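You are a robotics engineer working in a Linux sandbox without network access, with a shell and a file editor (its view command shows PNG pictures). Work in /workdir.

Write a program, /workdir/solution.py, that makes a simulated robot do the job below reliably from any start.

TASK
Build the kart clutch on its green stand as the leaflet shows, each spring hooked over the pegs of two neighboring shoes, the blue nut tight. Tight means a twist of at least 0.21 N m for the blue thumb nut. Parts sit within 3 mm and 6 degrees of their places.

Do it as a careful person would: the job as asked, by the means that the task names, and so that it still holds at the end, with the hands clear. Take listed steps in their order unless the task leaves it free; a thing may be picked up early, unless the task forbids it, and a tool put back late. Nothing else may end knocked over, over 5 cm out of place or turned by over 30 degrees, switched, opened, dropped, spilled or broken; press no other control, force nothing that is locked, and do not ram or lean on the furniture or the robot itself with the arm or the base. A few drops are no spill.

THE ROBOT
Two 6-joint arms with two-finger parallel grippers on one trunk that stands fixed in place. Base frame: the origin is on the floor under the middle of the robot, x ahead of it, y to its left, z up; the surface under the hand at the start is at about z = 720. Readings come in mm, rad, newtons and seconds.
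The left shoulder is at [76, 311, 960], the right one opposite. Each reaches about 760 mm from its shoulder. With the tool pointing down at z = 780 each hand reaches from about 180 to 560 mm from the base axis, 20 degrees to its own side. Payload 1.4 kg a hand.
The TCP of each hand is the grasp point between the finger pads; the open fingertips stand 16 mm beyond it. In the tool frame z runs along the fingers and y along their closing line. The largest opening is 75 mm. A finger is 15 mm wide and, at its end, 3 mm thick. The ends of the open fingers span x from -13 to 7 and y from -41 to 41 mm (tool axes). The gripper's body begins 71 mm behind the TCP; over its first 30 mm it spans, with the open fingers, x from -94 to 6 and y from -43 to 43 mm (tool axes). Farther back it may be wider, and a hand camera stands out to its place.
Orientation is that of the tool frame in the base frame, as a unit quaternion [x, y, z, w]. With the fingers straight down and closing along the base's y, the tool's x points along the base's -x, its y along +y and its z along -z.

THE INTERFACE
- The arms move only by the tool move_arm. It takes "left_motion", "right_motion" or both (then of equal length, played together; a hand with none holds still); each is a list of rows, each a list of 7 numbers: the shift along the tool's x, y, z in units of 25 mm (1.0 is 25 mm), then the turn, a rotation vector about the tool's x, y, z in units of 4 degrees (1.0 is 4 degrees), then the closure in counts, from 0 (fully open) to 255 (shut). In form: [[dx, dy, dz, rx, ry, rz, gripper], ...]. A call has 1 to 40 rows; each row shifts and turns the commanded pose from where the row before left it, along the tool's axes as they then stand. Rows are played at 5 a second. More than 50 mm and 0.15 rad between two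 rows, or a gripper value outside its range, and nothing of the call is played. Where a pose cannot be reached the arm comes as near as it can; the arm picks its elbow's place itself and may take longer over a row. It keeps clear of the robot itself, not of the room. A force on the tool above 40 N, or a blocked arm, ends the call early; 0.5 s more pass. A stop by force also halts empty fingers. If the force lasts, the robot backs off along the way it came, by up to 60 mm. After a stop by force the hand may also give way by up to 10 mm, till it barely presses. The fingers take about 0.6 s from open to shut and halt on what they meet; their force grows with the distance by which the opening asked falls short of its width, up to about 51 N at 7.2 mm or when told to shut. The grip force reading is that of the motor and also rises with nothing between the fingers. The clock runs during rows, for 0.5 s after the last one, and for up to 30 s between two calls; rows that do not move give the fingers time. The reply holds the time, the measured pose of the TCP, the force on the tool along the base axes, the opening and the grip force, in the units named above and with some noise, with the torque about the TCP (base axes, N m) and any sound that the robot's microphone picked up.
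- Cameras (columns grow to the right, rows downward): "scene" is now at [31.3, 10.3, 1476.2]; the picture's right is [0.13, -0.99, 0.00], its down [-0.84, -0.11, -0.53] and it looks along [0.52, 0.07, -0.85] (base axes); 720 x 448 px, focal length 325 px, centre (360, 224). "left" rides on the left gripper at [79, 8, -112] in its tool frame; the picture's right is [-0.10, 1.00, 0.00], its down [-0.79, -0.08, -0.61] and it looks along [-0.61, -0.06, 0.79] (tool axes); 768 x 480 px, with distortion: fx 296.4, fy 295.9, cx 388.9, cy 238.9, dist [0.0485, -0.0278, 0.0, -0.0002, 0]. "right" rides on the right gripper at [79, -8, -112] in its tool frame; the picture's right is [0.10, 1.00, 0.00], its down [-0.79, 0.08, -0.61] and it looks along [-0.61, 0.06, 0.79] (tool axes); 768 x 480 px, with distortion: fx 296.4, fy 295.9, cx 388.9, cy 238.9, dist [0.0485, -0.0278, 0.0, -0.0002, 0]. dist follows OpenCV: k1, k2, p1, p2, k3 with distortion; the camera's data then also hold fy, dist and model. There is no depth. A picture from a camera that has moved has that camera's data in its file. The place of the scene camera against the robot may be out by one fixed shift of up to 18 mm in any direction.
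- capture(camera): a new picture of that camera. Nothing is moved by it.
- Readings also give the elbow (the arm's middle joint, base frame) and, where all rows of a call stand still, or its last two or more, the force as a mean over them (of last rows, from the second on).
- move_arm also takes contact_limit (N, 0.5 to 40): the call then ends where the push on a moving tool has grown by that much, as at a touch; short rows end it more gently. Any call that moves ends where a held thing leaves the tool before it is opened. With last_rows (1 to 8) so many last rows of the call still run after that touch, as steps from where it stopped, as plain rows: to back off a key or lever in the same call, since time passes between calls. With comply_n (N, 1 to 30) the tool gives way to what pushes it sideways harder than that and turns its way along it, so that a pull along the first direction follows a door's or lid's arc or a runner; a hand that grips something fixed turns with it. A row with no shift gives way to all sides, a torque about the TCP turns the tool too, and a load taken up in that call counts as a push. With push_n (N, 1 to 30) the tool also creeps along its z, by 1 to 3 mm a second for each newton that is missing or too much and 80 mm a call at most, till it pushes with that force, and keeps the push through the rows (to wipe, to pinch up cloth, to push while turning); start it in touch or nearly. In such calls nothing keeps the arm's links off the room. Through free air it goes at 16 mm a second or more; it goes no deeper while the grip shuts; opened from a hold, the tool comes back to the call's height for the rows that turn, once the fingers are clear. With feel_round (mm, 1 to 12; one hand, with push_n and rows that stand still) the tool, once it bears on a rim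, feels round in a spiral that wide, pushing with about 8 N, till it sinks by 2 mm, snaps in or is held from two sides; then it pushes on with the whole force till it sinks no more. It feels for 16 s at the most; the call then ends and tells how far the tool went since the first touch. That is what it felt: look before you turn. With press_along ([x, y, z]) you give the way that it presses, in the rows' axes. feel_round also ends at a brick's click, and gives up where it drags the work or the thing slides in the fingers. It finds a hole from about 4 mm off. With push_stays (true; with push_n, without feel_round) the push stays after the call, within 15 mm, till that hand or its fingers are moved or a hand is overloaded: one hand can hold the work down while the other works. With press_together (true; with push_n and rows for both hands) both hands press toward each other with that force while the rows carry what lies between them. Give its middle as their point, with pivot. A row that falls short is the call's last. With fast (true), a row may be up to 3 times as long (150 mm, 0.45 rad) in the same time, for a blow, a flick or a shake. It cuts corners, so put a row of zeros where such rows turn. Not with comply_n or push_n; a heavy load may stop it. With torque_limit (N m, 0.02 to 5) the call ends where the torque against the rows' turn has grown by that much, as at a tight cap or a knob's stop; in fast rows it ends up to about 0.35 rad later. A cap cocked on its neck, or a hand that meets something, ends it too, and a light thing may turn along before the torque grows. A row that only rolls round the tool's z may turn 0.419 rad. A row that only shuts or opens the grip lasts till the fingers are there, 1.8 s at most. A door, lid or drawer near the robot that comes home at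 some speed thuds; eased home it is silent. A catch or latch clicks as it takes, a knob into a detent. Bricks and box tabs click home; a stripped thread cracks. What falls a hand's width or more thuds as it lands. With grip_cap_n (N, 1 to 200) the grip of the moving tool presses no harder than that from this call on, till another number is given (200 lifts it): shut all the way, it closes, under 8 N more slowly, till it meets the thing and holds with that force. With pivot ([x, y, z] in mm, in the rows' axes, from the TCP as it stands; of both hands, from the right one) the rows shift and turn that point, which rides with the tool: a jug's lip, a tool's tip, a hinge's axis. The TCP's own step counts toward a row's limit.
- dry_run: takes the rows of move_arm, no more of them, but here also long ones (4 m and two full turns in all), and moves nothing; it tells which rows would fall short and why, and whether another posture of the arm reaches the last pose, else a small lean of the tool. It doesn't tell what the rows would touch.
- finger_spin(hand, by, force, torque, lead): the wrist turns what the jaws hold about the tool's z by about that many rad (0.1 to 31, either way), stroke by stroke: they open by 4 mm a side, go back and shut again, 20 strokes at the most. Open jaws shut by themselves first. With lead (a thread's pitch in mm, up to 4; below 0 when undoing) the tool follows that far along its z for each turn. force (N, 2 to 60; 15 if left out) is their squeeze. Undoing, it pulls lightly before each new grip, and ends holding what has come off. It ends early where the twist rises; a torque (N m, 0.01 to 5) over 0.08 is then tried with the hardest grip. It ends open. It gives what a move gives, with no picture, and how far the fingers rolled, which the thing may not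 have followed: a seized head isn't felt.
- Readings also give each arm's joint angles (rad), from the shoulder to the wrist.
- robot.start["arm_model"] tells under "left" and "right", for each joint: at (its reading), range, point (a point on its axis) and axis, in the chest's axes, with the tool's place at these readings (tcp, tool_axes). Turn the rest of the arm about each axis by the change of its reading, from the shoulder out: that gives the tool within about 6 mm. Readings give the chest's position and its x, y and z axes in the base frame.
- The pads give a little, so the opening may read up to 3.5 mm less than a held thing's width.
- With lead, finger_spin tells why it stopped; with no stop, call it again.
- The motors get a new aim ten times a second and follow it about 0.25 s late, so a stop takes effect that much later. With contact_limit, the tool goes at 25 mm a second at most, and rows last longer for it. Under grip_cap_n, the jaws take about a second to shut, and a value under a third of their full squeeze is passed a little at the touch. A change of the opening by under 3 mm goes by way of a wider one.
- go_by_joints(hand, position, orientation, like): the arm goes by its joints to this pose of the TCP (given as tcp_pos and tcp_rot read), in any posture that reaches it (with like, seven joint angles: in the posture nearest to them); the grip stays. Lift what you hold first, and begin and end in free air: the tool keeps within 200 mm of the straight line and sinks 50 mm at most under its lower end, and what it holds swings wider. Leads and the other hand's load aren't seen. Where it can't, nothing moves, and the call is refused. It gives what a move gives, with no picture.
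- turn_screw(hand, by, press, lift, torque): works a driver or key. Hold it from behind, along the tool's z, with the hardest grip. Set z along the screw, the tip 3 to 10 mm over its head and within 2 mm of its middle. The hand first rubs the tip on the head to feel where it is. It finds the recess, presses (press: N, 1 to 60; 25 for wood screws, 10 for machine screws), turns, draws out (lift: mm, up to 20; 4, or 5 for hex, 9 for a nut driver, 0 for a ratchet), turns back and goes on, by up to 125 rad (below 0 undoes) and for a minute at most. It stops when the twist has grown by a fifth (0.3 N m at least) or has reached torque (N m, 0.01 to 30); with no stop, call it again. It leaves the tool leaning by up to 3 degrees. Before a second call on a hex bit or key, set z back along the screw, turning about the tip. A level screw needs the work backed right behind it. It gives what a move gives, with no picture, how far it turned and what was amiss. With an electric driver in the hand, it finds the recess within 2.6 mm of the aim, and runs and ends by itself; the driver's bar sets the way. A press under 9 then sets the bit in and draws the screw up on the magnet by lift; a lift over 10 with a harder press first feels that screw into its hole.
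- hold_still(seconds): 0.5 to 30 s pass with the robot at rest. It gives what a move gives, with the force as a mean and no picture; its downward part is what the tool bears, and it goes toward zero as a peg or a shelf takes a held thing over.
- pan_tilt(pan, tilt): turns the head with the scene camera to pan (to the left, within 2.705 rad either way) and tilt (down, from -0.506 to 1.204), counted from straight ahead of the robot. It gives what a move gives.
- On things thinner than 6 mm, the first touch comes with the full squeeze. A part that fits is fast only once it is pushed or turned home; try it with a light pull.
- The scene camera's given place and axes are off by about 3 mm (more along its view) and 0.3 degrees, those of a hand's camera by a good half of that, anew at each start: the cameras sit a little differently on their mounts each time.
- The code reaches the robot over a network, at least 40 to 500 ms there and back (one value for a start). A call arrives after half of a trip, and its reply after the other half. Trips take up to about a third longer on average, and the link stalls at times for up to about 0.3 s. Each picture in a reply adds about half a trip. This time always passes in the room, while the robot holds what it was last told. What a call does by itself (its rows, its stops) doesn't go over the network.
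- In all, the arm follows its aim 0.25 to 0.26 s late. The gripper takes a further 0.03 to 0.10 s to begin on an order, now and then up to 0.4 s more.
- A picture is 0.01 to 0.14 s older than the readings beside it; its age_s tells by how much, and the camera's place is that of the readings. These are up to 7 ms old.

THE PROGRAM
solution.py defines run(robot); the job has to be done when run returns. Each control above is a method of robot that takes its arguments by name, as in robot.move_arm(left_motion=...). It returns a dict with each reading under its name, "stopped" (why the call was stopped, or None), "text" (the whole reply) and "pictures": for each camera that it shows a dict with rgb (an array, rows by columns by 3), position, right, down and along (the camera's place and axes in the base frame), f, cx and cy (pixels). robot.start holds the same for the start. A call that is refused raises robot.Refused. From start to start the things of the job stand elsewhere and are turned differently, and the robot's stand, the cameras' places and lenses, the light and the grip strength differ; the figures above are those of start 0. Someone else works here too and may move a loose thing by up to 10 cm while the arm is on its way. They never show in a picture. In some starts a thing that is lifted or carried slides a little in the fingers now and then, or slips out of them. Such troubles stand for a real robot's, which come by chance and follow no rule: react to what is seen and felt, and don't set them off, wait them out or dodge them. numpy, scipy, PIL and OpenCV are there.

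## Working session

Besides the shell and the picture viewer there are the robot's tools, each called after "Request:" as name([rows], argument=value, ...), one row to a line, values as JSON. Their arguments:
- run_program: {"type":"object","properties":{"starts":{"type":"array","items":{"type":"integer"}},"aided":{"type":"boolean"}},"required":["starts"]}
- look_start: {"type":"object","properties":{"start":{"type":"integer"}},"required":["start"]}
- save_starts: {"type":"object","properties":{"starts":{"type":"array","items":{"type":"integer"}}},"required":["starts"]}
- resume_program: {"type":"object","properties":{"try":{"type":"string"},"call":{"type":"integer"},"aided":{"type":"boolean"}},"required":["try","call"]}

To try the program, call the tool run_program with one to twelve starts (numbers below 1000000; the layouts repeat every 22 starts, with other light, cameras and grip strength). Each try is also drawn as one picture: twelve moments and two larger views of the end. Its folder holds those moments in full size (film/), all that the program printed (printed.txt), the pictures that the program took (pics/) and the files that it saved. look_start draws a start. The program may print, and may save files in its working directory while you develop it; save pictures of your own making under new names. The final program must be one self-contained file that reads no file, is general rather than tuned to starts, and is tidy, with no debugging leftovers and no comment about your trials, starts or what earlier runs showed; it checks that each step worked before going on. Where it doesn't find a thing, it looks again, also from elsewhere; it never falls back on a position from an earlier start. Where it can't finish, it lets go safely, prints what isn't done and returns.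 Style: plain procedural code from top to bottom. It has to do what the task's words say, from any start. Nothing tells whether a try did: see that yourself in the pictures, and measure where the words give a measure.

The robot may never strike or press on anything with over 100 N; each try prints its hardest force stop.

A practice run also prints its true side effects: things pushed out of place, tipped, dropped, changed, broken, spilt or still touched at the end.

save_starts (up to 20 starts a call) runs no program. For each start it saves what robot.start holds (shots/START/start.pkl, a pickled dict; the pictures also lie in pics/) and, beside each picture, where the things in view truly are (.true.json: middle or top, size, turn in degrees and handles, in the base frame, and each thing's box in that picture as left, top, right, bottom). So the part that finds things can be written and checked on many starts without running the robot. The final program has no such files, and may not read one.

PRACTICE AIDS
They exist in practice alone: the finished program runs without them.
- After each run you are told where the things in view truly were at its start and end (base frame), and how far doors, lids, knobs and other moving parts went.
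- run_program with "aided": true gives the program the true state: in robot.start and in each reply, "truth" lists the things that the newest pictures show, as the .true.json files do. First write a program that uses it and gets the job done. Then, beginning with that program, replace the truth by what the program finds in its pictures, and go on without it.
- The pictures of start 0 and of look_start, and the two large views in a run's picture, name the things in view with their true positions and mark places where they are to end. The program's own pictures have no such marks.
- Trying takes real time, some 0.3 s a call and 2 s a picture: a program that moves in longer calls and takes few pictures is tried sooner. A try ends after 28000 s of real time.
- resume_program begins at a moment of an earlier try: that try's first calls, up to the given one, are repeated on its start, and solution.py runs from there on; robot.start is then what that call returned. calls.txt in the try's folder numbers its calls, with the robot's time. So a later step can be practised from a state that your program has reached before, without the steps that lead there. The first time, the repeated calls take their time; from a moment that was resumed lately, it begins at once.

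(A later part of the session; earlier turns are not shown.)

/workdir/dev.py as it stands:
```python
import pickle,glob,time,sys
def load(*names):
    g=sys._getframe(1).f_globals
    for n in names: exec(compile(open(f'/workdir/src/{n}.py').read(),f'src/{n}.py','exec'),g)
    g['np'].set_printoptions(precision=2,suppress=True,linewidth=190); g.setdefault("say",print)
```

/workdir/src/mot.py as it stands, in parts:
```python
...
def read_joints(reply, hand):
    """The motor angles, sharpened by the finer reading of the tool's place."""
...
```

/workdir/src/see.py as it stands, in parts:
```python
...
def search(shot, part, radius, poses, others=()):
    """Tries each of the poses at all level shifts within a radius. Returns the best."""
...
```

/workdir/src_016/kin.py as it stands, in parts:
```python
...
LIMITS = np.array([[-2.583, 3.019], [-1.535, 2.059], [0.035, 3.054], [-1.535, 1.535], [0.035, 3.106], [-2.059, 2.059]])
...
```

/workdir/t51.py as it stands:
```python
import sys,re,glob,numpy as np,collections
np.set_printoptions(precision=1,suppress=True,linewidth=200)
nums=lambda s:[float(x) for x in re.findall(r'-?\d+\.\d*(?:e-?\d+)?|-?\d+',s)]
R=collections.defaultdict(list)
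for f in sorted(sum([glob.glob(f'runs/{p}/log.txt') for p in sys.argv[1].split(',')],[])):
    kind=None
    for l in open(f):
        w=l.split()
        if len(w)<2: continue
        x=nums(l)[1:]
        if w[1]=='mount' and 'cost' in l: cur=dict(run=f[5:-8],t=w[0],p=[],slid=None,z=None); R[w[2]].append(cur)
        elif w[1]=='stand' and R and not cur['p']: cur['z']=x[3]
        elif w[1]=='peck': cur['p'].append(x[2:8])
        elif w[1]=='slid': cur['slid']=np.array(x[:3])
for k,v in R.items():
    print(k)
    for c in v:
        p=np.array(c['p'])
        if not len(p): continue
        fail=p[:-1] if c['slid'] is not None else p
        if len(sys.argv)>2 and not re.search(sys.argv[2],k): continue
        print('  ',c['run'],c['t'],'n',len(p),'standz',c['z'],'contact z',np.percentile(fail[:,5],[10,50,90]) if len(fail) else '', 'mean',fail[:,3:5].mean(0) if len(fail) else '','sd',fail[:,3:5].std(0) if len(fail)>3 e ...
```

View /workdir/v/a.png

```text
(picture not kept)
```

```bash
cd /workdir && awk '$1>=1702 && $1<=1751' runs/018_start33/log.txt | cut -c1-330; awk '$1>=397 && $1<=433' runs/018_start36/log.txt | cut -c1-420 | head -12; cat src/kin.py | sed -n 50,125p
```

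```text
1702   stand 0.82 [461.31  49.47 720.33] [ 0.97 -0.09  0.33] [-0.09  0.02 -0.02] yaws [-5.  -7.7 -5.4 -6.6 -3.2] [-3.3 -4.1 -2.5 -2.8]
1702   seated 0.77 [ 0.18 -0.37 -0.71] tilt 1.0
1702 # 619 nut
1702 pick nut [255.04 331.9  719.99] left w 31.8 tilt 12 way 75 cost 0.7
1725   down [1.28 5.64 1.5 ]
1727 SETBACK the nut is not where it was
1727 # 628 nut
1743 seek nut [246.35 337.69 719.99] True
1743 # 633 nut
1743 pick nut [246.35 337.69 719.99] left w 31.8 tilt 12 way -60 cost 0.8
1748 STOP left None ["left hand out of reach, approached as far as the arm can: row 13 (row 13: the arm would meet the robot's body; short by 2.0 mm and 0.105 rad)", "left joints allow a turn about the tool's z of: [0.0, -0.524]"]
1748 SETBACK the arm was stopped on its way
1748 # 634 nut
1748 pick nut [246.35 337.69 719.99] left w 31.8 tilt 12 way -90 cost 1.0
1750 STOP left None ["left hand out of reach, approached as far as the arm can: row 1 (row 1: the arm would meet the robot's body; short by 6.0 mm and 0.017 rad)", "left joints allow a turn about the tool's z of: [0.0, -0.524]"]
1750 SETBACK the arm was stopped on its way
1750 # 635 nut
1750 pick nut [246.35 337.69 719.99] left w 31.8 tilt -12 way 60 cost 1.0
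1751 STOP left None ["left hand out of reach, approached as far as the arm can: row 1 (row 1: the arm would meet the robot's body; short by 6.0 mm and 0.017 rad)", "left joints allow a turn about the tool's z of: [0.0, -0.524]"]
1751 SETBACK the arm was stopped on its way
1751 # 636 nut
1751 pick nut [246.35 337.69 719.99] left w 31.8 tilt -12 way -60 cost 1.1
 397   stand 0.60 [452.02  12.19 720.19] [0.12 0.09 0.19] [-0.02  0.08 -0.05] yaws [-1.4  0.9 -1. ] [-0.8 -1. ]
 397   seated 0.67 [-0.72  0.04  1.26] tilt 1.5
 397 # 152 shoe
 397 pick shoe [576.49  89.63 720.01] left w 30.4 tilt 36 way -0 cost 7.4
 423   down [ 0.54  3.78 -0.44]
 429   down [ 0.38 -2.53  0.16]
 430   grip 30.4 30.4 55.5 [ 1.51 -4.99  0.41]
 430   held 0.63 [-0.74  0.32 -0.27] [ 0.06 -0.17 -0.52] least 0.30 FRESH
 433 # 166 shoe
 433 mount shoe 0 cost 4.4 psi -90
 433 SETBACK out of reach
 433 # 166 shoe
    return math.atan2(v[1], v[0])


def wrap(a):
    return (a + math.pi) % (2 * math.pi) - math.pi


def geometry(hand):
    s = SIDE[hand]
    points = np.array([[60, 300 * s, 960], [80, 300 * s, 960], [80, 300 * s, 1224], [20, 300 * s, 1469], [20, 300 * s, 1543], [20, 300 * s, 1543]], float)
    axes = np.array([[0, 0, -s], [0, 1, 0], [0, 1, 0], [0, 1, 0], [-s, 0, 0], [0, 1, 0]], float)
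    tool = pose(np.array([[1, 0, 0], [0, 0, s], [0, -s, 0]], float).T, [64, 133.7 * s, 1543])
    return points, axes, tool


def chain(hand, q):
    points, axes, tool = geometry(hand)
    T = np.eye(4)
    P, A = [], []
    for p, a, angle in zip(points, axes, q):
        P.append(apply(T, p))
        A.append(T[:3, :3] @ a)
        R = rot(a * angle)
        T = T @ pose(R, p - R @ p)
    return T @ tool, np.array(P), np.array(A)


def fk(hand, q):
    return chain(hand, q)[0]


def ik(hand, T):
    """Joint angles (elbow up) for a tool pose, or None."""
    s = SIDE[hand]
    w = T[:3, 3] - 44 * T[:3, 0] - 166.3 * T[:3, 2] - [60, 300 * s, 960]
    az = math.atan2(w[1], w[0])
    R = rot([0, 0, -az]) @ T[:3, :3]
    z = R[:, 2]
    q5 = math.acos(np.clip(-s * z[1], -1, 1))
    pitch = math.atan2(z[0], z[2]) % (2 * math.pi)
    r = math.hypot(w[0], w[1]) - 20 - 74 * math.sin(pitch)
    h = w[2] - 74 * math.cos(pitch)
    fore, bend = math.hypot(60, 245), math.atan2(60, 245)
    c = (r * r + h * h - 264 ** 2 - fore ** 2) / (2 * 264 * fore)
    if abs(c) > 1:
        return None
    e = math.acos(c)
    q2 = math.atan2(r, h) - math.atan2(fore * math.sin(e), 264 + fore * math.cos(e))
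    q3 = e + bend
    x = rot([s * q5, 0, 0]) @ rot([0, -pitch, 0]) @ R[:, 0]
    return np.array([-s * az, q2, q3, wrap(pitch - q2 - q3), q5, math.atan2(-x[2], x[0])])


def margin(q):
    if q is None:
        return -1.0
    return min(np.min(q - LIMITS[:, 0]), np.min(LIMITS[:, 1] - q), q[2] - 0.42, q[1] + 0.47)


def tool_axes(azimuth, tilt=0.0, roll=0.0):
    """Fingers down, leaning by tilt toward azimuth, camera at the back, then rolled about the fingers."""
    return rot([0, 0, azimuth]) @ rot([0, -tilt, 0]) @ np.diag([-1.0, 1.0, -1.0]) @ rot([0, 0, roll])


def joints(reply, hand):
    return np.delete(np.array(reply[hand + "_joint angles"], float), 2)


def read_pose(reply, hand):
    return pose(Rotation.from_quat(reply[hand + "_tcp_rot"]).as_matrix(), reply[hand + "_tcp_pos"])


def camera_pose(pic):
    R = np.array([pic["right"], pic["down"], pic["along"]], float).T
    u, _, vt = np.linalg.svd(R)
    return pose(u @ vt, pic["position"])
```

```bash
cd /workdir && cat > t64.py <<'EOF'
import sys,re,glob
for f in sorted(glob.glob(f'runs/{sys.argv[1]}/log.txt')):
    out=[];last='';prev=None
    for l in open(f):
        w=l.split()
        m=re.search(r'yaws \[(.*?)\] \[(.*?)\]',l)
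        if m and m[1].strip(): last=m[1].split()[0]; full=' '.join(m[1].split())+' | '+' '.join(m[2].split())
        if len(w)>2 and w[1]=='straighten': out.append('\n   ST'+' '.join(w[2:6]))
        if len(w)>2 and w[1]=='mount' and w[2] in('shoe','weight','spring','bush') and last: out.append(w[2][:2]+' '+last)
        if len(w)>2 and w[1]=='mount' and w[2]=='guard': out.append('\n   END '+full);break
    print(f[5:16],' '.join(out))
EOF
python3 t64.py '018_*'; python3 t51.py '018_*'
```

```text
018_start23 sh -1.2 sh 0.8 sh 2.3 sh 1.3 we 1.1 we 0.7 we 0.5 we 0.6 
   ST[0.35 0.4 0.08 0.27] sp -0.3 sp -0.5 sp -1. sp -1.2 bu -2.2 
   END -2.5 -5.2 -4.2 -2.1 -3.1 | -1.7 -1.6 -1.2 -0.7
018_start24 sh 0.3 sh 0.1 sh 0.3 sh 0.4 we -1. we -1.1 we -1.4 we 1.1 
   ST[0.59 0.65 0.85 0.59] 
   ST[0.6 0.4 0.39 0.71] 
   ST[0.67 0.67 0.66 0.48] 
   ST[0.24 0.18 0.17 0.26] sp 1.8 sp 1.4 sp 0.3 sp 1.6 bu 1.5 
   END 1. -1.6 -0.8 -0.7 -2.3 | -0.3 -0.3 0.9 0.9
018_start25 sh -0.9 sh -1.3 sh -1.3 sh -1.2 we -1.3 we -1.6 we -1.8 we -1.8 
   ST[1.01 0.47 0.41 0.33] 
   ST[0.35 0.38 0.27 0.19] sp -1.2 sp -1. sp -0.7 sp -0.7 bu -0.6 
   END -0.7 -0.1 -0.9 2.1 -0.1 | -0.2 -0.4 0.4 0.
018_start26 sh -0.3 sh 1.1 sh 2. sh -0.5 we -0.5 we -0.6 we -0.3 we 0.5 
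   ST[0.4 0.32 0.34 0.36] sp 1.1 sp 1. sp 1.4 sp 1.7 bu 1.4 
   END 1. -2.6 2. 1.5 1.4 | 0.4 0.1 0.8 0.8
018_start27 sh 1.1 sh 0.6 sh -1. sh 0.6 we 0.7 we -0.2 we 0.1 we 0.2 
   ST[0.56 0.19 0.04 0.15] 
   ST[0.16 0.27 0.08 0.2 sp 1.2 sp 0.9 sp 0.9 sp 1.3 bu 1.2 
   END 1. 0.2 1.7 -1.6 -0.5 | 0. 0.3 -0.3 -0.
018_start28 sh 0.4 sh 0.6 sh 0.5 sh -1. we -1.1 we -1.1 we -1. we -0.8 
   ST[0.06 0.09 0.11 0.1 sp 0. sp 0. sp -2.7 sp -3. sp -3.5 sp -3.5 sp -4. bu -3.5 
   END -3.6 -3. -6.7 -1.8 -3.3 | -2.7 -2.5 -2. -1.5
018_start29 sh -0.7 sh 3.7 sh 2.9 sh 1.5 we 1.1 we 0.4 we 0.4 we 0.8 
   ST[0.46 0.51 1.05 0.59] 
   ST[0.37 0.25 0.13 0.3 sp 0.7 sp 0.5 sp 0.2 sp -0.2 bu -0.4 
   END -0.6 -4. 0.6 -0.8 1.7 | -0.5 0. -1. 0.5
018_start33 sh 0.1 sh 0.9 sh 1.3 sh -0. we -0.1 we -0.1 we -0. we -0.4 
   ST[0.26 0.31 0.25 0.24] sp -1.1 sp -1.5 sp -1.9 sp -3.6 bu -4.1 
   END -4.7 -7.7 -3.5 -6.4 -4.8 | -3.3 -3.7 -2.5 -2.6
018_start36 sh -0.6 sh -1. sh -1.4 sh -1.4 sh -1.4 sh -1.4 sh -1.4 sh -1.4 sh -1.4 sh -1.4 sh -1.4
018_start39 sh 0.9 sh -0.7 sh -1.8 sh -2. we -1.6 we -1.6 we -1.9 we -1.9 
   ST[0.25 0.34 0.97 0.44] 
   ST[0.37 0.36 0.3 0.52] 
   ST[0.36 0.36 0.32 0.3 sp -1.4 sp -1.4
spacer
   018_start23 159 n 2 standz 719.99 contact z [0.6 0.6 0.6] mean [3.  1.1] sd  last [-1.   0.4 -9.7] slid [-0.8  0.6  0.9]
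   018_start24 154 n 1 standz 720.06 contact z  mean  sd  last [ 0.   0.4 -9.2] slid [0.5 0.1 2.5]
   018_start25 179 n 1 standz 719.85 contact z  mean  sd  last [-1.2  0.6 -6.4] slid [-1.2  0.6  1.8]
   018_start26 224 n 1 standz 719.98 contact z  mean  sd  last [-0.4 -0.2 -8.7] slid [-0.8 -0.2  3.3]
   018_start27 167 n 2 standz 719.94 contact z [-0.1 -0.1 -0.1] mean [-0.8  2.6] sd  last [-0.   0.6 -9.9] slid [0.2 0.2 2.6]
   018_start28 167 n 1 standz 719.87 contact z  mean  sd  last [ -1.   -0.1 -10.9] slid [-0.3  0.6  2.2]
   018_start29 157 n 1 standz 720.05 contact z  mean  sd  last [ -0.3   1.  -12. ] slid [-0.3  0.2  0.9]
   018_start33 178 n 9 standz 719.79 contact z [-0.2  0.3  0.5] mean [ 2.1 -1.6] sd [1.3 0.7] last [ -1.7   1.9 -12.1] slid [-1.8  1.6  0.6]
   018_start36 187 n 2 standz 719.98 contact z [-0.1 -0.1 -0.1] mean [1.2 1. ] sd  last [-0.6  0.4 -7.8] slid [-0.6  0.4  1.4]
   018_start39 158 n 1 standz 720.03 contact z  mean  sd  last [ -1.    0.4 -14.2] slid [-1.   0.1  0.4]
plate
   018_start23 225 n 1 standz 720.15 contact z  mean  sd  last [  0.7   0.8 -10. ] slid [ 0.1  1.  -0.3]
   018_start24 214 n 3 standz 719.82 contact z [-0.1  0.   0.1] mean [-1.3  3.2] sd  last [-0.4  0.4 -9.8] slid [-0.1  0.7  0.1]
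   018_start25 241 n 1 standz 720.14 contact z  mean  sd  last [  0.1   0.4 -11.1] slid [-0.2  0.4 -0.5]
   018_start26 281 n 1 standz 719.9 contact z  mean  sd  last [  0.1   0.7 -10.2] slid [ 0.1  0.8 -0.3]
   018_start27 235 n 1 standz 719.69 contact z  mean  sd  last [ -1.   -0.1 -10.9] slid [-1.3 -0.4 -0.3]
   018_start28 226 n 1 standz 719.93 contact z  mean  sd  last [-0.1  1.2 -9.4] slid [-0.2  1.3 -0.3]
   018_start29 234 n 1 standz 719.95 contact z  mean  sd  last [ -0.2   0.5 -10.2] slid [0.4 1.2 0. ]
   018_start33 315 n 5 standz 719.8 contact z [-0.5 -0.5 -0.4] mean [-1.8 -0.2] sd [0.6 0.9] last [ 0.1  0.2 -9.3] slid [-0.2  0.1 -0.6]
   018_start36 257 n 1 standz 720.33 contact z  mean  sd  last [-0.2  1.1 -9.8] slid [-0.3  1.1 -0.7]
   018_start39 216 n 30 standz 720.43 contact z [-0.7 -0.2  1.9] mean [4.  3.6] sd [5.7 3.8] last [21.9 18.3 15.7] slid None
   018_start39 506 n 1 standz 719.62 contact z  mean  sd  last [ -0.6  -0.1 -10.1] slid [-0.6  0.   0.2]
shoe
   018_start23 266 n 2 standz 720.24 contact z [-1. -1. -1.] mean [-1.4 -1.6] sd  last [  0.4  -0.1 -11.3] slid [ 1.  -0.7 -0.5]
   018_start23 316 n 1 standz 719.96 contact z  mean  sd  last [ -1.    0.1 -11. ] slid [-1.2 -0.3  0.1]
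   018_start23 412 n 3 standz 720.01 contact z [-0.6 -0.6 -0.6] mean [-0.4 -1.1] sd  last [ 0.5  0.7 -9.5] slid [ 0.1  0.8 -0.2]
   018_start23 518 n 1 standz 720.05 contact z  mean  sd  last [ -0.3  -0.6 -11.5] slid [ 0.  -0.3 -0.2]
   018_start24 270 n 1 standz 719.88 contact z  mean  sd  last [ -2.   -0.7 -11.1] slid [-1.3 -0.8  0.2]
   018_start24 325 n 1 standz 720.09 contact z  mean  sd  last [ 0.5 -2.6 -9.9] slid [ 0.6 -1.5  0.3]
   018_start24 383 n 1 standz 720.24 contact z  mean  sd  last [-0.1 -0.4 -9.7] slid [ 0.  -0.4 -0.2]
   018_start24 470 n 7 standz 719.99 contact z [-0.2  0.1  0.1] mean [-1.   0.5] sd [1.3 0.8] last [ 0.2  0.6 -9. ] slid [0.2 0.1 0.2]
   018_start25 297 n 3 standz 719.84 contact z [-0.9 -0.8 -0.6] mean [-2.  -1.6] sd  last [ -1.1  -0.1 -10.5] slid [-0.9  0.  -0.4]
   018_start25 367 n 3 standz 720.04 contact z [-0.6  0.5  1.6] mean [-1.3  2. ] sd  last [ 0.5 -0.7 -8.5] slid [ 0.  -0.4 -0.6]
   018_start25 434 n 1 standz 720.35 contact z  mean  sd  last [  0.1  -0.1 -10.1] slid [ 0.3  0.5 -0.4]
   018_start25 518 n 1 standz 720.11 contact z  mean  sd  last [ -0.1   0.3 -10.4] slid [ 0.5  0.5 -0.5]
   018_start26 327 n 1 standz 719.76 contact z  mean  sd  last [ -2.1   0.8 -12.2] slid [-1.9  1.  -0.2]
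   018_start26 370 n 4 standz 719.91 contact z [-1.1 -0.9 -0.8] mean [-1.6 -0.7] sd  last [-0.9 -0.2 -7.9] slid [ 0.1 -0.6 -0.1]
   018_start26 467 n 6 standz 719.91 contact z [-1.1 -1.1 -0.3] mean [-1.3  0.1] sd [0.8 1.3] last [ 0.4  0.5 -8.5] slid [ 0.1  0.7 -0.3]
   018_start26 591 n 1 standz 720.0 contact z  mean  sd  last [  0.4  -0.7 -10.8] slid [ 0.4  0.2 -0.4]
   018_start27 277 n 1 standz 719.83 contact z  mean  sd  last [ -1.2  -0.5 -10.8] slid [-1.2 -0.7 -0.5]
   018_start27 354 n 1 standz 719.99 contact z  mean  sd  last [ -1.3   0.9 -12.6] slid [-1.6  1.1 -0.8]
   018_start27 424 n 1 standz 720.12 contact z  mean  sd  last [ -0.9  -1.8 -11.1] slid [-1.  -1.  -0.5]
   018_start27 509 n 1 standz 720.11 contact z  mean  sd  last [  0.4  -0.5 -10.3] slid [ 0.1 -0.6 -0.5]
   018_start28 271 n 8 standz 719.9 contact z [-1.2 -1.1 -0.9] mean [ 0.4 -0.6] sd [0.3 0.5] last [-1.   0.2 -9.5] slid [-0.9  0.4 -0.5]
   018_start28 371 n 4 standz 719.99 contact z [-1.6 -1.6  1.2] mean [-1.5  1.7] sd  last [ -0.2   0.1 -11.7] slid [ 0.7 -0.7 -0.5]
   018_start28 436 n 1 standz 719.95 contact z  mean  sd  last [-0.6  0.5 -9.4] slid [-0.4  0.5 -0.4]
   018_start28 530 n 1 standz 720.16 contact z  mean  sd  last [  0.   -0.6 -11.1] slid [ 0.4 -0.2 -0.3]
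   018_start29 273 n 13 standz 719.87 contact z [-0.6 -0.3 -0.2] mean [0.1 0.2] sd [1. 1.] last [ -1.2  -0.3 -10. ] slid [-0.8 -0.1  0.3]
   018_start29 407 n 2 standz 720.16 contact z [-0.4 -0.4 -0.4] mean [ 1.4 -3.3] sd  last [ -0.   -0.  -12.1] slid [-0.5 -2.  -0.4]
   018_start29 506 n 1 standz 720.11 contact z  mean  sd  last [-0.2 -1.1 -9.7] slid [-0.5 -0.9 -0.3]
   018_start29 640 n 2 standz 720.13 contact z [-1. -1. -1.] mean [-2.4  0.8] sd  last [  0.3   0.  -11.5] slid [ 0.2 -0.3 -0.5]
   018_start33 395 n 9 standz 719.82 contact z [-1.3 -1.2 -1. ] mean [-0.2  0.4] sd [1.5 1.1] last [ -0.8   0.7 -12.4] slid [-1.1  0.4 -0.4]
   018_start33 528 n 7 standz 719.79 contact z [-1.4 -1.2 -1.1] mean [-1.6 -0.8] sd [1.6 1. ] last [ -0.1  -1.2 -12.7] slid [-0.1 -0.9 -0.8]
   018_start33 639 n 4 standz 719.76 contact z [-0.4 -0.2 -0. ] mean [-0.8 -0.4] sd  last [ -0.5   1.  -10.8] slid [-0.   1.1 -0.1]
   018_start33 722 n 1 standz 720.32 contact z  mean  sd  last [ 0.8 -0.2 -7.7] slid [ 0.8  0.2 -0.6]
   018_start36 306 n 4 standz 719.66 contact z [-0.6 -0.5 -0.4] mean [ 0.2 -0.7] sd  last [ -0.6  -0.  -10.2] slid [-0.8  0.1 -0.4]
   018_start36 375 n 1 standz 720.14 contact z  mean  sd  last [ -0.6  -0.6 -10. ] slid [-0.6 -0.3 -0.3]
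   018_start39 545 n 4 standz 719.76 contact z [-0.5 -0.4 -0.2] mean [-0.1  0.5] sd  last [ -2.    0.7 -10.1] slid [-1.8  0.6  1.2]
   018_start39 606 n 1 standz 720.04 contact z  mean  sd  last [ -0.1  -0.  -10.7] slid [-0.1  0.2 -0. ]
   018_start39 648 n 1 standz 720.44 contact z  mean  sd  last [-0.1 -1.  -9.5] slid [-0.3 -0.6 -0.8]
   018_start39 730 n 4 standz 719.9 contact z [0.4 2.8 2.9] mean [-2.4 -0.1] sd  last [  0.3  -0.1 -10.3] slid [ 0.3 -0.2  0.3]
weight
   018_start23 561 n 3 standz 720.25 contact z [-0.1 -0.1 -0.1] mean [-0.9 -0.1] sd  last [ 0.2 -0.3 -9.2] slid [ 0.4 -0.1  5. ]
   018_start23 672 n 1 standz 720.09 contact z  mean  sd  last [ 0.1  0.  -8.6] slid [0.3 0.3 5. ]
   018_start23 724 n 1 standz 720.15 contact z  mean  sd  last [ 0.6  0.1 -9.4] slid [-0.4 -0.   2.3]
   018_start23 824 n 6 standz 720.14 contact z [-5.4 -5.3 -5.3] mean [-0.3  1.7] sd [0.6 0.8] last [  0.7   0.4 -10.4] slid [0.6 0.6 4.4]
   018_start24 580 n 1 standz 720.15 contact z  mean  sd  last [  0.9  -0.9 -13.9] slid [ 0.4 -1.3  1.5]
   018_start24 622 n 3 standz 719.99 contact z [0.9 0.9 0.9] mean [ 2.1 -0.1] sd  last [ 0.  -1.4 -9.5] slid [-0.9 -0.8  2.3]
   018_start24 681 n 1 standz 720.58 contact z  mean  sd  last [-0.6  0.3 -7.2] slid [-0.2 -0.9  1.4]
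   018_start24 734 n 5 standz 720.25 contact z [-1.5  0.5  0.8] mean [1.6 3.5] sd [2.8 2.5] last [ -1.4  -1.2 -10.6] slid [ 5.1  3.8 17.7]
   018_start25 572 n 3 standz 720.3 contact z [0.1 0.3 0.5] mean [-0.6 -1.7] sd  last [ -0.1  -0.9 -10.9] slid [-0.   0.1  6.1]
   018_start25 642 n 2 standz 720.13 contact z [0. 0. 0.] mean [ 2.2 -0.4] sd  last [ 1.1  0.1 -9.1] slid [ 0.9 -0.1  3.6]
   018_start25 693 n 2 standz 720.11 contact z [0.7 0.7 0.7] mean [ 4.7 -0.1] sd  last [  0.6  -0.8 -10.8] slid [ 0.9 -0.9  4.1]
   018_start25 746 n 3 standz 720.2 contact z [0.  0.1 0.3] mean [3.  0.5] sd  last [ 0.3  0.4 -9.6] slid [ 1.1 -0.1 10.6]
   018_start26 636 n 2 standz 720.2 contact z [-4.6 -4.6 -4.6] mean [-0.3  0.1] sd  last [ 0.8  0.4 -9.6] slid [1.1 0.4 4.6]
   018_start26 684 n 4 standz 720.05 contact z [-1.1 -1.  -0.9] mean [ 0.2 -1.3] sd  last [ 0.8  0.8 -9.8] slid [1.7 0.7 5.2]
   018_start26 754 n 3 standz 720.02 contact z [-0.9 -0.9 -0.9] mean [-0.5 -0.6] sd  last [ 0.4  0.8 -9.2] slid [1.8 0.3 5. ]
   018_start26 818 n 2 standz 720.02 contact z [0.6 0.6 0.6] mean [3.6 1.5] sd  last [-0.5 -0.4 -8.6] slid [-1.  -0.7  7.3]
   018_start27 561 n 3 standz 720.14 contact z [-1.  -0.6 -0.2] mean [-0.5 -0.8] sd  last [ -0.8   0.8 -10. ] slid [-0.2  0.8  6.2]
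   018_start27 619 n 3 standz 720.08 contact z [0.9 1.1 1.3] mean [2.8 0.1] sd  last [  0.   -0.  -10.2] slid [ 0.5 -0.6  3.6]
   018_start27 675 n 2 standz 720.29 contact z [0.3 0.3 0.3] mean [6.9 3.7] sd  last [  0.6   0.1 -10.2] slid [0.8 0.6 4.8]
   018_start27 762 n 1 standz 720.14 contact z  mean  sd  last [  0.4   0.2 -11. ] slid [0.5 0.2 2.3]
   018_start28 585 n 2 standz 720.11 contact z [0. 0. 0.] mean [ 1.8 -3.2] sd  last [  0.2  -1.3 -11. ] slid [ 0.6 -0.7  3.7]
   018_start28 639 n 1 standz 720.29 contact z  mean  sd  last [ 0.4 -0.5 -9.7] slid [ 0.2 -0.4  3.8]
   018_start28 735 n 1 standz 720.0 contact z  mean  sd  last [-1.4 -1.6 -9.7] slid [-2.   0.1  3.1]
   018_start28 788 n 1 standz 719.85 contact z  mean  sd  last [ -0.5  -1.5 -12.6] slid [-0.3 -0.6  2.4]
   018_start29 688 n 1 standz 720.1 contact z  mean  sd  last [ 0.1 -0.9 -9.4] slid [-0.  -1.1  5.1]
   018_start29 737 n 1 standz 719.8 contact z  mean  sd  last [ -0.5   0.5 -10.1] slid [-0.9  0.1  3. ]
   018_start29 778 n 1 standz 720.28 contact z  mean  sd  last [ -0.2  -0.5 -10.5] slid [-0.7 -0.1  3. ]
   018_start29 858 n 1 standz 720.18 contact z  mean  sd  last [ 0.2 -0.6 -9.4] slid [ 0.  -0.1  4.1]
   018_start33 784 n 3 standz 720.13 contact z [-0.4 -0.4 -0.3] mean [-3.3  0.6] sd  last [  1.1  -0.  -10.7] slid [ 1.6 -0.3  4.3]
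   018_start33 858 n 2 standz 719.96 contact z [-0.2 -0.2 -0.2] mean [-0.4 -1.5] sd  last [  0.5   0.  -10.6] slid [-0.2 -0.1  3.3]
   018_start33 924 n 5 standz 719.87 contact z [0.6 1.5 1.7] mean [3.5 4.1] sd [2.9 2.5] last [ -2.2  -1.3 -10.2] slid [-1.9 -1.3  1.8]
   018_start33 1010 n 3 standz 720.11 contact z [-0.4  0.1  0.5] mean [4.2 2.5] sd  last [ -0.5  -0.9 -11.2] slid [-0.6 -0.7  3.8]
   018_start39 796 n 1 standz 720.02 contact z  mean  sd  last [  0.3   0.5 -10.2] slid [-0.2 -0.1  3.1]
   018_start39 835 n 1 standz 720.06 contact z  mean  sd  last [ -0.3  -0.6 -10.2] slid [ 0.1 -0.4  4.1]
   018_start39 873 n 2 standz 720.22 contact z [0.7 0.7 0.7] mean [7.  4.6] sd  last [ 0.5  0.1 -8.3] slid [ 0.5 -0.1  4. ]
   018_start39 1020 n 1 standz 720.03 contact z  mean  sd  last [ 0.5 -1.6 -8.9] slid [ 0.4 -1.5  3.8]
spring
   018_start23 966 n 2 standz 720.05 contact z [0.5 0.5 0.5] mean [-2.   0.4] sd  last [-0.3 -0.7 -4.3] slid [-0.6 -0.6 -1.3]
   018_start23 1065 n 1 standz 720.09 contact z  mean  sd  last [-0.4 -0.7 -4. ] slid [-0.3 -0.7 -1.1]
   018_start23 1162 n 1 standz 720.19 contact z  mean  sd  last [ 0.8 -0.7 -3.7] slid [ 1.  -0.3 -0.4]
   018_start23 1259 n 3 standz 720.09 contact z [0.4 0.5 0.6] mean [-1.1 -1.2] sd  last [ 1.  -0.3 -3.6] slid [ 0.7 -0.  -0.6]
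   018_start24 998 n 2 standz 720.21 contact z [0.4 0.4 0.4] mean [ 1.9 -0. ] sd  last [ 0.9 -0.5 -3.9] slid [1.6 0.4 0.5]
   018_start24 1046 n 2 standz 720.2 contact z [0.7 0.7 0.7] mean [2.6 2. ] sd  last [ 0.8  0.2 -2.9] slid [0.3 0.9 0.2]
   018_start24 1139 n 10 standz 720.05 contact z [-0.2  0.9  3.1] mean [ 2.1 -2.3] sd [4.3 2.9] last [ 0.1 -0.2 -4.1] slid [ 0.3 -0.3 -0.8]
   018_start24 1307 n 1 standz 720.1 contact z  mean  sd  last [ 1.3 -1.4 -3.5] slid [ 1.7 -0.8 -0.2]
   018_start25 886 n 1 standz 720.07 contact z  mean  sd  last [ 0.5 -1.2 -4.4] slid [ 0.4 -1.1 -1.1]
   018_start25 934 n 1 standz 720.09 contact z  mean  sd  last [ 1.3 -0.8 -4.3] slid [ 1.2  0.2 -1.5]
   018_start25 980 n 1 standz 720.18 contact z  mean  sd  last [ 0.5  1.  -4.1] slid [ 0.7  1.9 -1.3]
   018_start25 1070 n 1 standz 720.08 contact z  mean  sd  last [-0.5 -1.  -4.2] slid [-0.1 -0.5 -1. ]
   018_start26 878 n 2 standz 720.16 contact z [0.3 0.3 0.3] mean [-2.2 -2. ] sd  last [-0.4 -0.4 -4.4] slid [-0.1 -0.7 -1.3]
   018_start26 930 n 3 standz 719.9 contact z [-0.3 -0.2 -0. ] mean [ 0.8 -1.5] sd  last [ 1.6 -0.5 -4. ] slid [ 1.2  0.  -1.1]
   018_start26 989 n 3 standz 720.2 contact z [-0.1 -0.   0.1] mean [-0.2 -1.8] sd  last [ 0.1  0.2 -3.8] slid [ 0.1  0.3 -0.8]
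   018_start26 1098 n 2 standz 720.06 contact z [0.1 0.1 0.1] mean [-0.5 -1.3] sd  last [-0.4 -1.2 -4.2] slid [-0.4 -1.4 -0.9]
   018_start27 867 n 2 standz 720.05 contact z [0.6 0.6 0.6] mean [-2.4 -2.6] sd  last [-0.3 -0.5 -3.8] slid [-0.8 -0.  -0.7]
   018_start27 920 n 1 standz 719.99 contact z  mean  sd  last [ 1.3  0.7 -3.8] slid [ 1.9  0.9 -0.9]
   018_start27 968 n 1 standz 720.15 contact z  mean  sd  last [ 0.8  1.1 -3.7] slid [ 1.2  1.  -0.7]
   018_start27 1061 n 2 standz 720.17 contact z [0.4 0.4 0.4] mean [-1.6 -1.7] sd  last [ 0.1 -0.9 -4.2] slid [ 1.9 -2.3 -0.5]
   018_start28 907 n 1 standz 720.05 contact z  mean  sd  last [-0.4 -1.1 -4.2] slid [-0.4 -0.7 -1. ]
   018_start28 1006 n 30 standz 719.98 contact z [2.5 3.  3.2] mean [ 0.1 -0.9] sd [1.8 1.7] last [-2.3  1.5  2.9] slid None
   018_start28 1313 n 30 standz 720.08 contact z [2.7 3.1 3.4] mean [-0.2 -0.8] sd [1.3 1. ] last [-2.9 -1.8  2.8] slid None
   018_start28 1621 n 30 standz 720.07 contact z [2.2 2.6 3. ] mean [-0.5 -0.7] sd [1.4 1.2] last [ 2.2 -1.7  2.1] slid None
   018_start28 1930 n 7 standz 719.96 contact z [-0.1  0.   1.6] mean [-1.   0.6] sd [1.2 0.5] last [ 1.2 -0.4 -5. ] slid [ 0.9 -0.8 -1.6]
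   018_start28 2081 n 3 standz 720.02 contact z [0.3 0.4 0.5] mean [ 1.2 -3.4] sd  last [ 0.5 -1.4 -4.2] slid [ 0.6 -1.4 -1. ]
   018_start28 2200 n 2 standz 720.05 contact z [-0.2 -0.2 -0.2] mean [ 0.3 -1.1] sd  last [ 0.2  0.  -4. ] slid [ 0.3 -0.4 -0.7]
   018_start29 1007 n 2 standz 720.14 contact z [-0.3 -0.3 -0.3] mean [-1.5  0.5] sd  last [-0.1 -0.8 -4.4] slid [ 0.  -0.3 -1. ]
   018_start29 1105 n 1 standz 720.16 contact z  mean  sd  last [-0.6 -0.8 -4. ] slid [-0.7 -0.8 -0.8]
   018_start29 1195 n 2 standz 720.07 contact z [-1.5 -1.5 -1.5] mean [ 0.5 -0.3] sd  last [ 0.7  0.1 -4.7] slid [ 0.7 -0.1 -1.3]
   018_start29 1298 n 1 standz 720.09 contact z  mean  sd  last [ 0.  -1.4 -4.2] slid [ 0.  -1.2 -1.1]
   018_start33 1115 n 1 standz 720.1 contact z  mean  sd  last [-0.2 -1.3 -4.2] slid [-0.6 -0.8 -1.2]
   018_start33 1162 n 1 standz 720.03 contact z  mean  sd  last [ 1.1 -0.3 -4.2] slid [ 1.8  0.1 -0.9]
   018_start33 1219 n 2 standz 719.78 contact z [-1. -1. -1.] mean [3.3 0.1] sd  last [ 3.2  1.6 -3.8] slid [ 3.2  2.3 -0.8]
   018_start33 1325 n 1 standz 719.96 contact z  mean  sd  last [ 0.1 -0.3 -4.2] slid [ 0.6 -1.  -0.7]
   018_start39 1166 n 4 standz 720.04 contact z [0.1 0.3 0.6] mean [-2.1 -1.3] sd  last [ 0.3 -0.1 -3.4] slid [ 0.1 -0.1 -0.8]
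   018_start39 1233 n 1 standz 720.02 contact z  mean  sd  last [ 0.3 -0.8 -4.1] slid [ 2.3  1.1 -0.6]
bush
   018_start23 1322 n 1 standz 720.12 contact z  mean  sd  last [ 0.2  0.2 -9.9] slid [ 0.7 -0.2 -0.6]
   018_start24 1352 n 3 standz 720.06 contact z [-0.3 -0.3 -0.2] mean [2.1 1.1] sd  last [  0.4  -0.2 -10.1] slid [ 1.6 -0.7 -1.4]
   018_start25 1112 n 1 standz 720.11 contact z  mean  sd  last [-0.2 -0.3 -9.9] slid [-0.4  0.1 -0.8]
   018_start26 1145 n 1 standz 720.17 contact z  mean  sd  last [-0.1  0.  -7.8] slid [-0.   0.4 -1.3]
   018_start27 1120 n 1 standz 720.09 contact z  mean  sd  last [  1.1   1.1 -11.4] slid [-0.1  0.5 -1.4]
   018_start28 2258 n 1 standz 720.06 contact z  mean  sd  last [-0.   0.5 -8.1] slid [-0.1 -0.  -0.4]
   018_start29 1342 n 1 standz 720.05 contact z  mean  sd  last [ -0.    0.1 -12.7] slid [ 0.2 -0.1 -0.3]
   018_start33 1373 n 1 standz 720.05 contact z  mean  sd  last [  0.7   0.8 -10. ] slid [ 0.2  0.6 -0.5]
guard
   018_start23 1367 n 2 standz 720.08 contact z [0.1 0.1 0.1] mean [-2.1  1.9] sd  last [  0.3  -0.2 -10.2] slid [ 0.  -0.5 -0.1]
   018_start24 1420 n 1 standz 720.03 contact z  mean  sd  last [ -0.6   1.1 -12.1] slid [ 0.4  0.7 -0.2]
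   018_start25 1161 n 1 standz 719.97 contact z  mean  sd  last [ -0.2  -0.1 -10.2] slid [-0.3  0.8 -0.1]
   018_start26 1191 n 1 standz 720.13 contact z  mean  sd  last [-0.2  0.5 -9.2] slid [-0.5  0.9 -0.6]
   018_start27 1174 n 1 standz 720.04 contact z  mean  sd  last [ -0.1   0.1 -11.7] slid [-0.  -0.  -0.5]
   018_start28 2309 n 2 standz 720.04 contact z [-0.2 -0.2 -0.2] mean [1.4 1. ] sd  last [ -0.1  -0.6 -10.5] slid [-0.3  0.2 -0.2]
   018_start29 1382 n 1 standz 720.1 contact z  mean  sd  last [ -0.1   1.1 -10. ] slid [-0.1  1.2  0. ]
   018_start33 1425 n 1 standz 719.95 contact z  mean  sd  last [ -0.1   0.7 -10.7] slid [-0.2  0.1 -0.6]
drum
   018_start23 1457 n 27 standz 719.98 contact z [-2.5 -2.2 -1.2] mean [ 5.6 -2. ] sd [1.7 0.7] last [ 0.2 -0.3 -9.9] slid [ 0.2 -0.2 -0. ]
   018_start24 1460 n 14 standz 719.99 contact z [-2.6 -1.6 -1. ] mean [ 6.1 -3.4] sd [2.6 1.1] last [ 0.7  0.2 -7.1] slid [0.6 0.5 1.9]
   018_start25 1241 n 1 standz 719.67 contact z  mean  sd  last [  0.3   0.7 -12.3] slid [ 0.6 -0.4 -0.4]
   018_start26 1237 n 3 standz 719.8 contact z [-0.9 -0.9 -0.9] mean [ 4.1 -2.4] sd  last [ 0.4 -0.5 -9.4] slid [ 0.5 -0.2 -1.2]
   018_start27 1214 n 15 standz 720.06 contact z [-2.  -1.9 -1.2] mean [ 5.6 -3. ] sd [1.5 0.7] last [ -0.7   0.7 -12.2] slid [ 0.7 -0.5 -0.9]
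   018_start28 2364 n 2 standz 719.69 contact z [-0. -0. -0.] mean [ 3.6 -0.4] sd  last [  0.7   0.3 -10.1] slid [ 1.4  0.3 -0.4]
   018_start29 1423 n 7 standz 720.21 contact z [-3.2 -1.6  2.3] mean [ 4.7 -2.5] sd [3.  1.4] last [ 0.5 -0.8 -9.8] slid [ 0.8 -1.1 -0.9]
   018_start33 1476 n 14 standz 720.12 contact z [-4.3 -1.6 -1.1] mean [ 6.2 -3.9] sd [2.8 1.7] last [  0.6   0.5 -10.4] slid [-0.  -0.2 -1.2]
washer
   018_start23 1729 n 2 standz 720.29 contact z [0.4 0.4 0.4] mean [-0.2  0.7] sd  last [ -0.9  -1.2 -10.6] slid [-0.8  0.3  0.4]
   018_start24 1625 n 4 standz 720.21 contact z [-0.8  0.7  1.3] mean [1.2 2.6] sd  last [ -0.2  -0.1 -10.3] slid [ 0.3 -0.4  5.3]
   018_start25 1290 n 2 standz 719.81 contact z [0.9 0.9 0.9] mean [3.2 1.1] sd  last [ 0.7 -0.5 -9.7] slid [ 0.8 -0.2  4. ]
   018_start26 1299 n 2 standz 719.92 contact z [-0.8 -0.8 -0.8] mean [ 0.5 -2.8] sd  last [-0.2 -0.5 -9.1] slid [-0.2  0.1  5.4]
   018_start27 1376 n 1 standz 719.91 contact z  mean  sd  last [-0.9 -0.3 -9.7] slid [-0.1 -0.2  0.7]
   018_start28 2422 n 2 standz 719.62 contact z [1.4 1.4 1.4] mean [5.2 4.5] sd  last [-1.3 -0.5 -8.4] slid [-0.1 -0.5  3. ]
   018_start29 1519 n 2 standz 720.21 contact z [0.9 0.9 0.9] mean [5.2 3.3] sd  last [  0.6  -0.6 -10.1] slid [1.6 0.4 0.3]
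   018_start33 1654 n 1 standz 719.78 contact z  mean  sd  last [  0.2  -0.2 -10.8] slid [ 0.7  0.3 -0.3]
nut
```

```bash
cd /workdir && cat > t65.py <<'EOF'
from dev import *
import pickle,sys
load('kin','cal','shape','hand','see','find','mot','know','plan','act','fix','nut','job','dbg')
import dev
g=vars(sys.modules['__main__'])
C,D=pickle.load(open(f'runs/{sys.argv[1]}/calls.pkl','rb'))
t0,t1=map(float,sys.argv[2:4]);hand=sys.argv[4]
np.set_printoptions(precision=3,suppress=True,linewidth=200)
for n,name,kw,o,aims in C:
    if 't' in o and t0<=o['t']<=t1 and hand+'_motion' in kw:
        q=read_joints(o,hand)
        print(o['t'],len(kw[hand+'_motion']),q.round(2),'lag',((aims[hand]-q)*1e3).round(0) if aims[hand] is not None else None,np.array(o[hand+'_tcp_pos']).round(0),o[hand+'_ft_force'],o['stopped'] and 'STOP')
print(LIMITS.T)
EOF
python3 t65.py 018_start24 712 800 right | head -24; python3 t65.py 018_start36 415 434 left;  python3 t65.py 018_start33 1715 1752 left
```

```text
713.6 18 [ 0.36  1.05  1.06  0.3   1.6  -0.  ] lag [ -0. -37.  18. -22.  13.   5.] [641. -89. 812.] [13.0, 4.7, -2.7] None
715.1 1 [ 0.36  1.04  1.06  0.3   1.6  -0.  ] lag [  0. -36.  15. -21.  12.   2.] [641. -90. 812.] [11.0, 4.6, -1.6] None
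717.5 9 [0.36 1.1  1.05 0.25 1.6  0.02] lag [  4.  38. -22. -20.  13.  10.] [644. -84. 789.] [-10.4, -3.8, 2.4] None
720.4 10 [0.36 1.12 1.09 0.19 1.61 0.02] lag [  1.  40.   3. -12.   8. -13.] [640. -86. 770.] [1.2, -0.4, 3.5] None
722.5 7 [0.36 1.09 1.07 0.24 1.6  0.02] lag [  0. -31. -20.  19. -10. -11.] [644. -87. 789.] [6.5, 3.4, -3.8] None
725.3 10 [0.36 1.14 1.04 0.2  1.61 0.02] lag [  3.  35. -12.  -9.   9.   6.] [649. -82. 774.] [-4.5, -2.0, 2.6] None
727.2 6 [0.36 1.09 1.09 0.23 1.6  0.02] lag [  5. -25.  -3.  22.  -8. -13.] [639. -85. 782.] [12.0, 2.2, -2.4] None
729.9 9 [0.36 1.14 1.07 0.2  1.6  0.02] lag [  3.  28. -10. -28.  -9. -12.] [641. -84. 765.] [-11.5, -4.6, 3.4] None
730.9 1 [0.36 1.14 1.07 0.2  1.6  0.02] lag [  3.  27.  -9. -28.  -9. -13.] [642. -84. 765.] [-8.6, -4.4, 2.0] None
733.7 9 [0.36 1.08 1.04 0.27 1.6  0.02] lag [ -1. -33. -15.  14.  -9. -10.] [646. -86. 798.] [-0.8, -0.4, -3.6] None
738.5 20 [ 0.71  1.07  0.65  0.85  1.1  -0.77] lag [  0. -51.  30. -21. -22. -21.] [487. 129. 893.] [14.2, 10.4, 1.1] None
741.7 13 [ 0.71  1.08  0.88  0.63  1.1  -0.77] lag [ -0.  23.  -6.   1. -19. -17.] [483. 128. 832.] [3.2, 3.8, 1.1] None
745.9 6 [ 0.71  1.13  0.78  0.71  1.05 -0.88] lag [ -2.  42. -43.  32. -17. -15.] [485. 132. 832.] [-10.0, -7.6, 0.7] None
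751.2 12 [ 0.71  1.16  0.74  0.69  1.04 -0.89] lag [ -2.  41.  -9.  -8.  -9. -19.] [489. 139. 825.] [-12.9, -9.8, 2.5] None
753.5 8 [ 0.7   1.14  0.7   0.78  1.04 -0.9 ] lag [ -3. -33. -14.  14.  15. -13.] [487. 134. 845.] [-2.6, -1.7, -3.7] None
756.6 12 [ 0.7   1.16  0.72  0.75  1.04 -0.9 ] lag [ -4.  25.  20. -20.  13. -12.] [484. 133. 827.] [0.2, -0.1, 2.6] None
759.4 11 [ 0.7   1.16  0.76  0.72  1.03 -0.9 ] lag [ -1.  44.  26. -41.  22. -12.] [484. 132. 823.] [-5.4, -4.9, 5.8] None
761.5 7 [ 0.71  1.16  0.68  0.79  1.04 -0.9 ] lag [  4.  32. -22.  14.  15.   9.] [485. 135. 839.] [-12.0, -10.7, -0.6] None
764.0 9 [ 0.71  1.18  0.7   0.76  1.04 -0.9 ] lag [  4.  24.  14. -24.  14. -13.] [483. 134. 824.] [-6.9, -5.6, 2.3] None
770.8 10 [ 0.71  1.19  0.7   0.74  1.04 -0.9 ] lag [  3.  41.  31. -29.  13. -18.] [488. 138. 824.] [-0.2, -0.6, 5.7] None
773.0 8 [ 0.71  1.16  0.65  0.8   1.04 -0.9 ] lag [  3. -19. -24.  22.   8. -14.] [489. 138. 851.] [-2.8, -2.8, -3.1] None
776.3 13 [ 0.71  1.19  0.69  0.76  1.04 -0.9 ] lag [  2.  28.   3.  -5. -14. -16.] [485. 136. 825.] [2.1, 1.5, 3.6] None
778.9 10 [ 0.71  1.2   0.67  0.75  1.04 -0.9 ] lag [  2.  27.  59. -45.  14. -13.] [488. 139. 824.] [6.4, 3.7, 8.2] None
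781.2 8 [ 0.7   1.15  0.65  0.81  1.04 -0.91] lag [ -2. -19.   1.   5.   8. -16.] [491. 136. 857.] [-5.6, -3.6, -3.2] None
416.7 1 [0.51 1.21 0.62 1.01 2.12 1.25] lag [  4.  26. -12.  -4.  11.  14.] [589.  65. 816.] [-3.2, 3.0, 1.4] None
419.5 10 [0.5  1.3  0.6  0.94 2.11 1.25] lag [ -3.  23.  -2. -10. -12. -10.] [595.  64. 774.] [-11.1, 6.7, 2.2] None
423.0 10 [0.51 1.32 0.64 0.91 2.12 1.25] lag [  4.  40.   4. -25. -19.  11.] [588.  64. 755.] [4.4, -3.4, 5.3] None
425.2 7 [0.51 1.32 0.56 0.98 2.12 1.26] lag [  5.  36. -30.  13. -15.   8.] [591.  62. 773.] [-11.3, 8.0, 0.4] None
428.7 10 [0.51 1.37 0.54 0.95 2.12 1.26] lag [ -4.  45. -40.  -5. -16.   8.] [596.  62. 756.] [-11.9, 7.4, 2.3] None
430.0 1 [0.5  1.38 0.52 0.95 2.12 1.26] lag [ -4.  34. -18. -11. -16.   8.] [598.  62. 756.] [-12.3, 6.3, 3.5] None
433.1 9 [0.51 1.34 0.51 1.02 2.12 1.27] lag [  6. -28. -72.  21.  -2. -24.] [593.  62. 781.] [4.4, -1.8, -2.3] STOP
[[-2.583 -1.535  0.035 -1.535  0.035 -2.059]
 [ 3.019  2.059  3.054  1.535  3.106  2.059]]
1716.0 6 [-0.2   0.01  2.61  0.45  1.79  1.1 ] lag [  3.  -7.  22. -48. -33.  30.] [252. 338. 796.] [4.6, -0.3, -0.8] None
1718.2 1 [-0.2   0.01  2.61  0.45  1.79  1.1 ] lag [  2.  -8.  19. -42. -29.  27.] [252. 338. 796.] [4.7, 0.1, -0.9] None
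1721.0 9 [-0.21  0.17  2.66  0.23  1.79  1.1 ] lag [ 12.  21.  14. -41. -28.  27.] [252. 338. 760.] [1.5, -1.5, 2.6] None
1724.6 9 [-0.2   0.25  2.68  0.13  1.78  1.1 ] lag [  9.  22.   6. -33. -23.  25.] [252. 336. 743.] [0.3, 1.0, 2.2] None
1726.8 6 [-0.2   0.18  2.67  0.21  1.78  1.11] lag [ 16. -10. -16.   1. -21.  25.] [254. 336. 757.] [0.5, 1.2, -4.5] None
1730.0 6 [-0.21  0.01  2.62  0.44  1.79  1.11] lag [  3.  -7. -17.   1.   7.  13.] [251. 339. 795.] [-0.5, -1.5, -4.8] None
1735.8 24 [ 0.14  0.65  1.95  0.96  1.74 -0.34] lag [  9.  17. -18.   6. -19. -13.] [289. 312. 794.] [-5.3, 1.3, 1.1] None
1743.0 27 [-0.23  0.01  2.59  0.5   1.8   1.34] lag [  1.  -6.  10. -21.   8.  24.] [257. 343. 800.] [4.4, -1.1, -1.5] None
1748.1 34 [-0.22 -0.05  2.58  0.57  1.64  0.32] lag [   47.    55.    74.  -141.  -268. -1534.] [222. 334. 815.] [-0.3, 0.7, 2.8] None
1749.8 27 [-0.22 -0.05  2.58  0.57  1.64  0.31] lag [   49.    73.    54.   -27.  -275. -2062.] [222. 334. 815.] [1.0, 0.6, 2.7] None
1751.3 12 [-0.22 -0.05  2.58  0.56  1.64  0.31] lag [-228.  382. -234.   92. -182.  310.] [222. 334. 815.] [0.5, 0.4, 3.4] None
[[-2.583 -1.535  0.035 -1.535  0.035 -2.059]
 [ 3.019  2.059  3.054  1.535  3.106  2.059]]
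```

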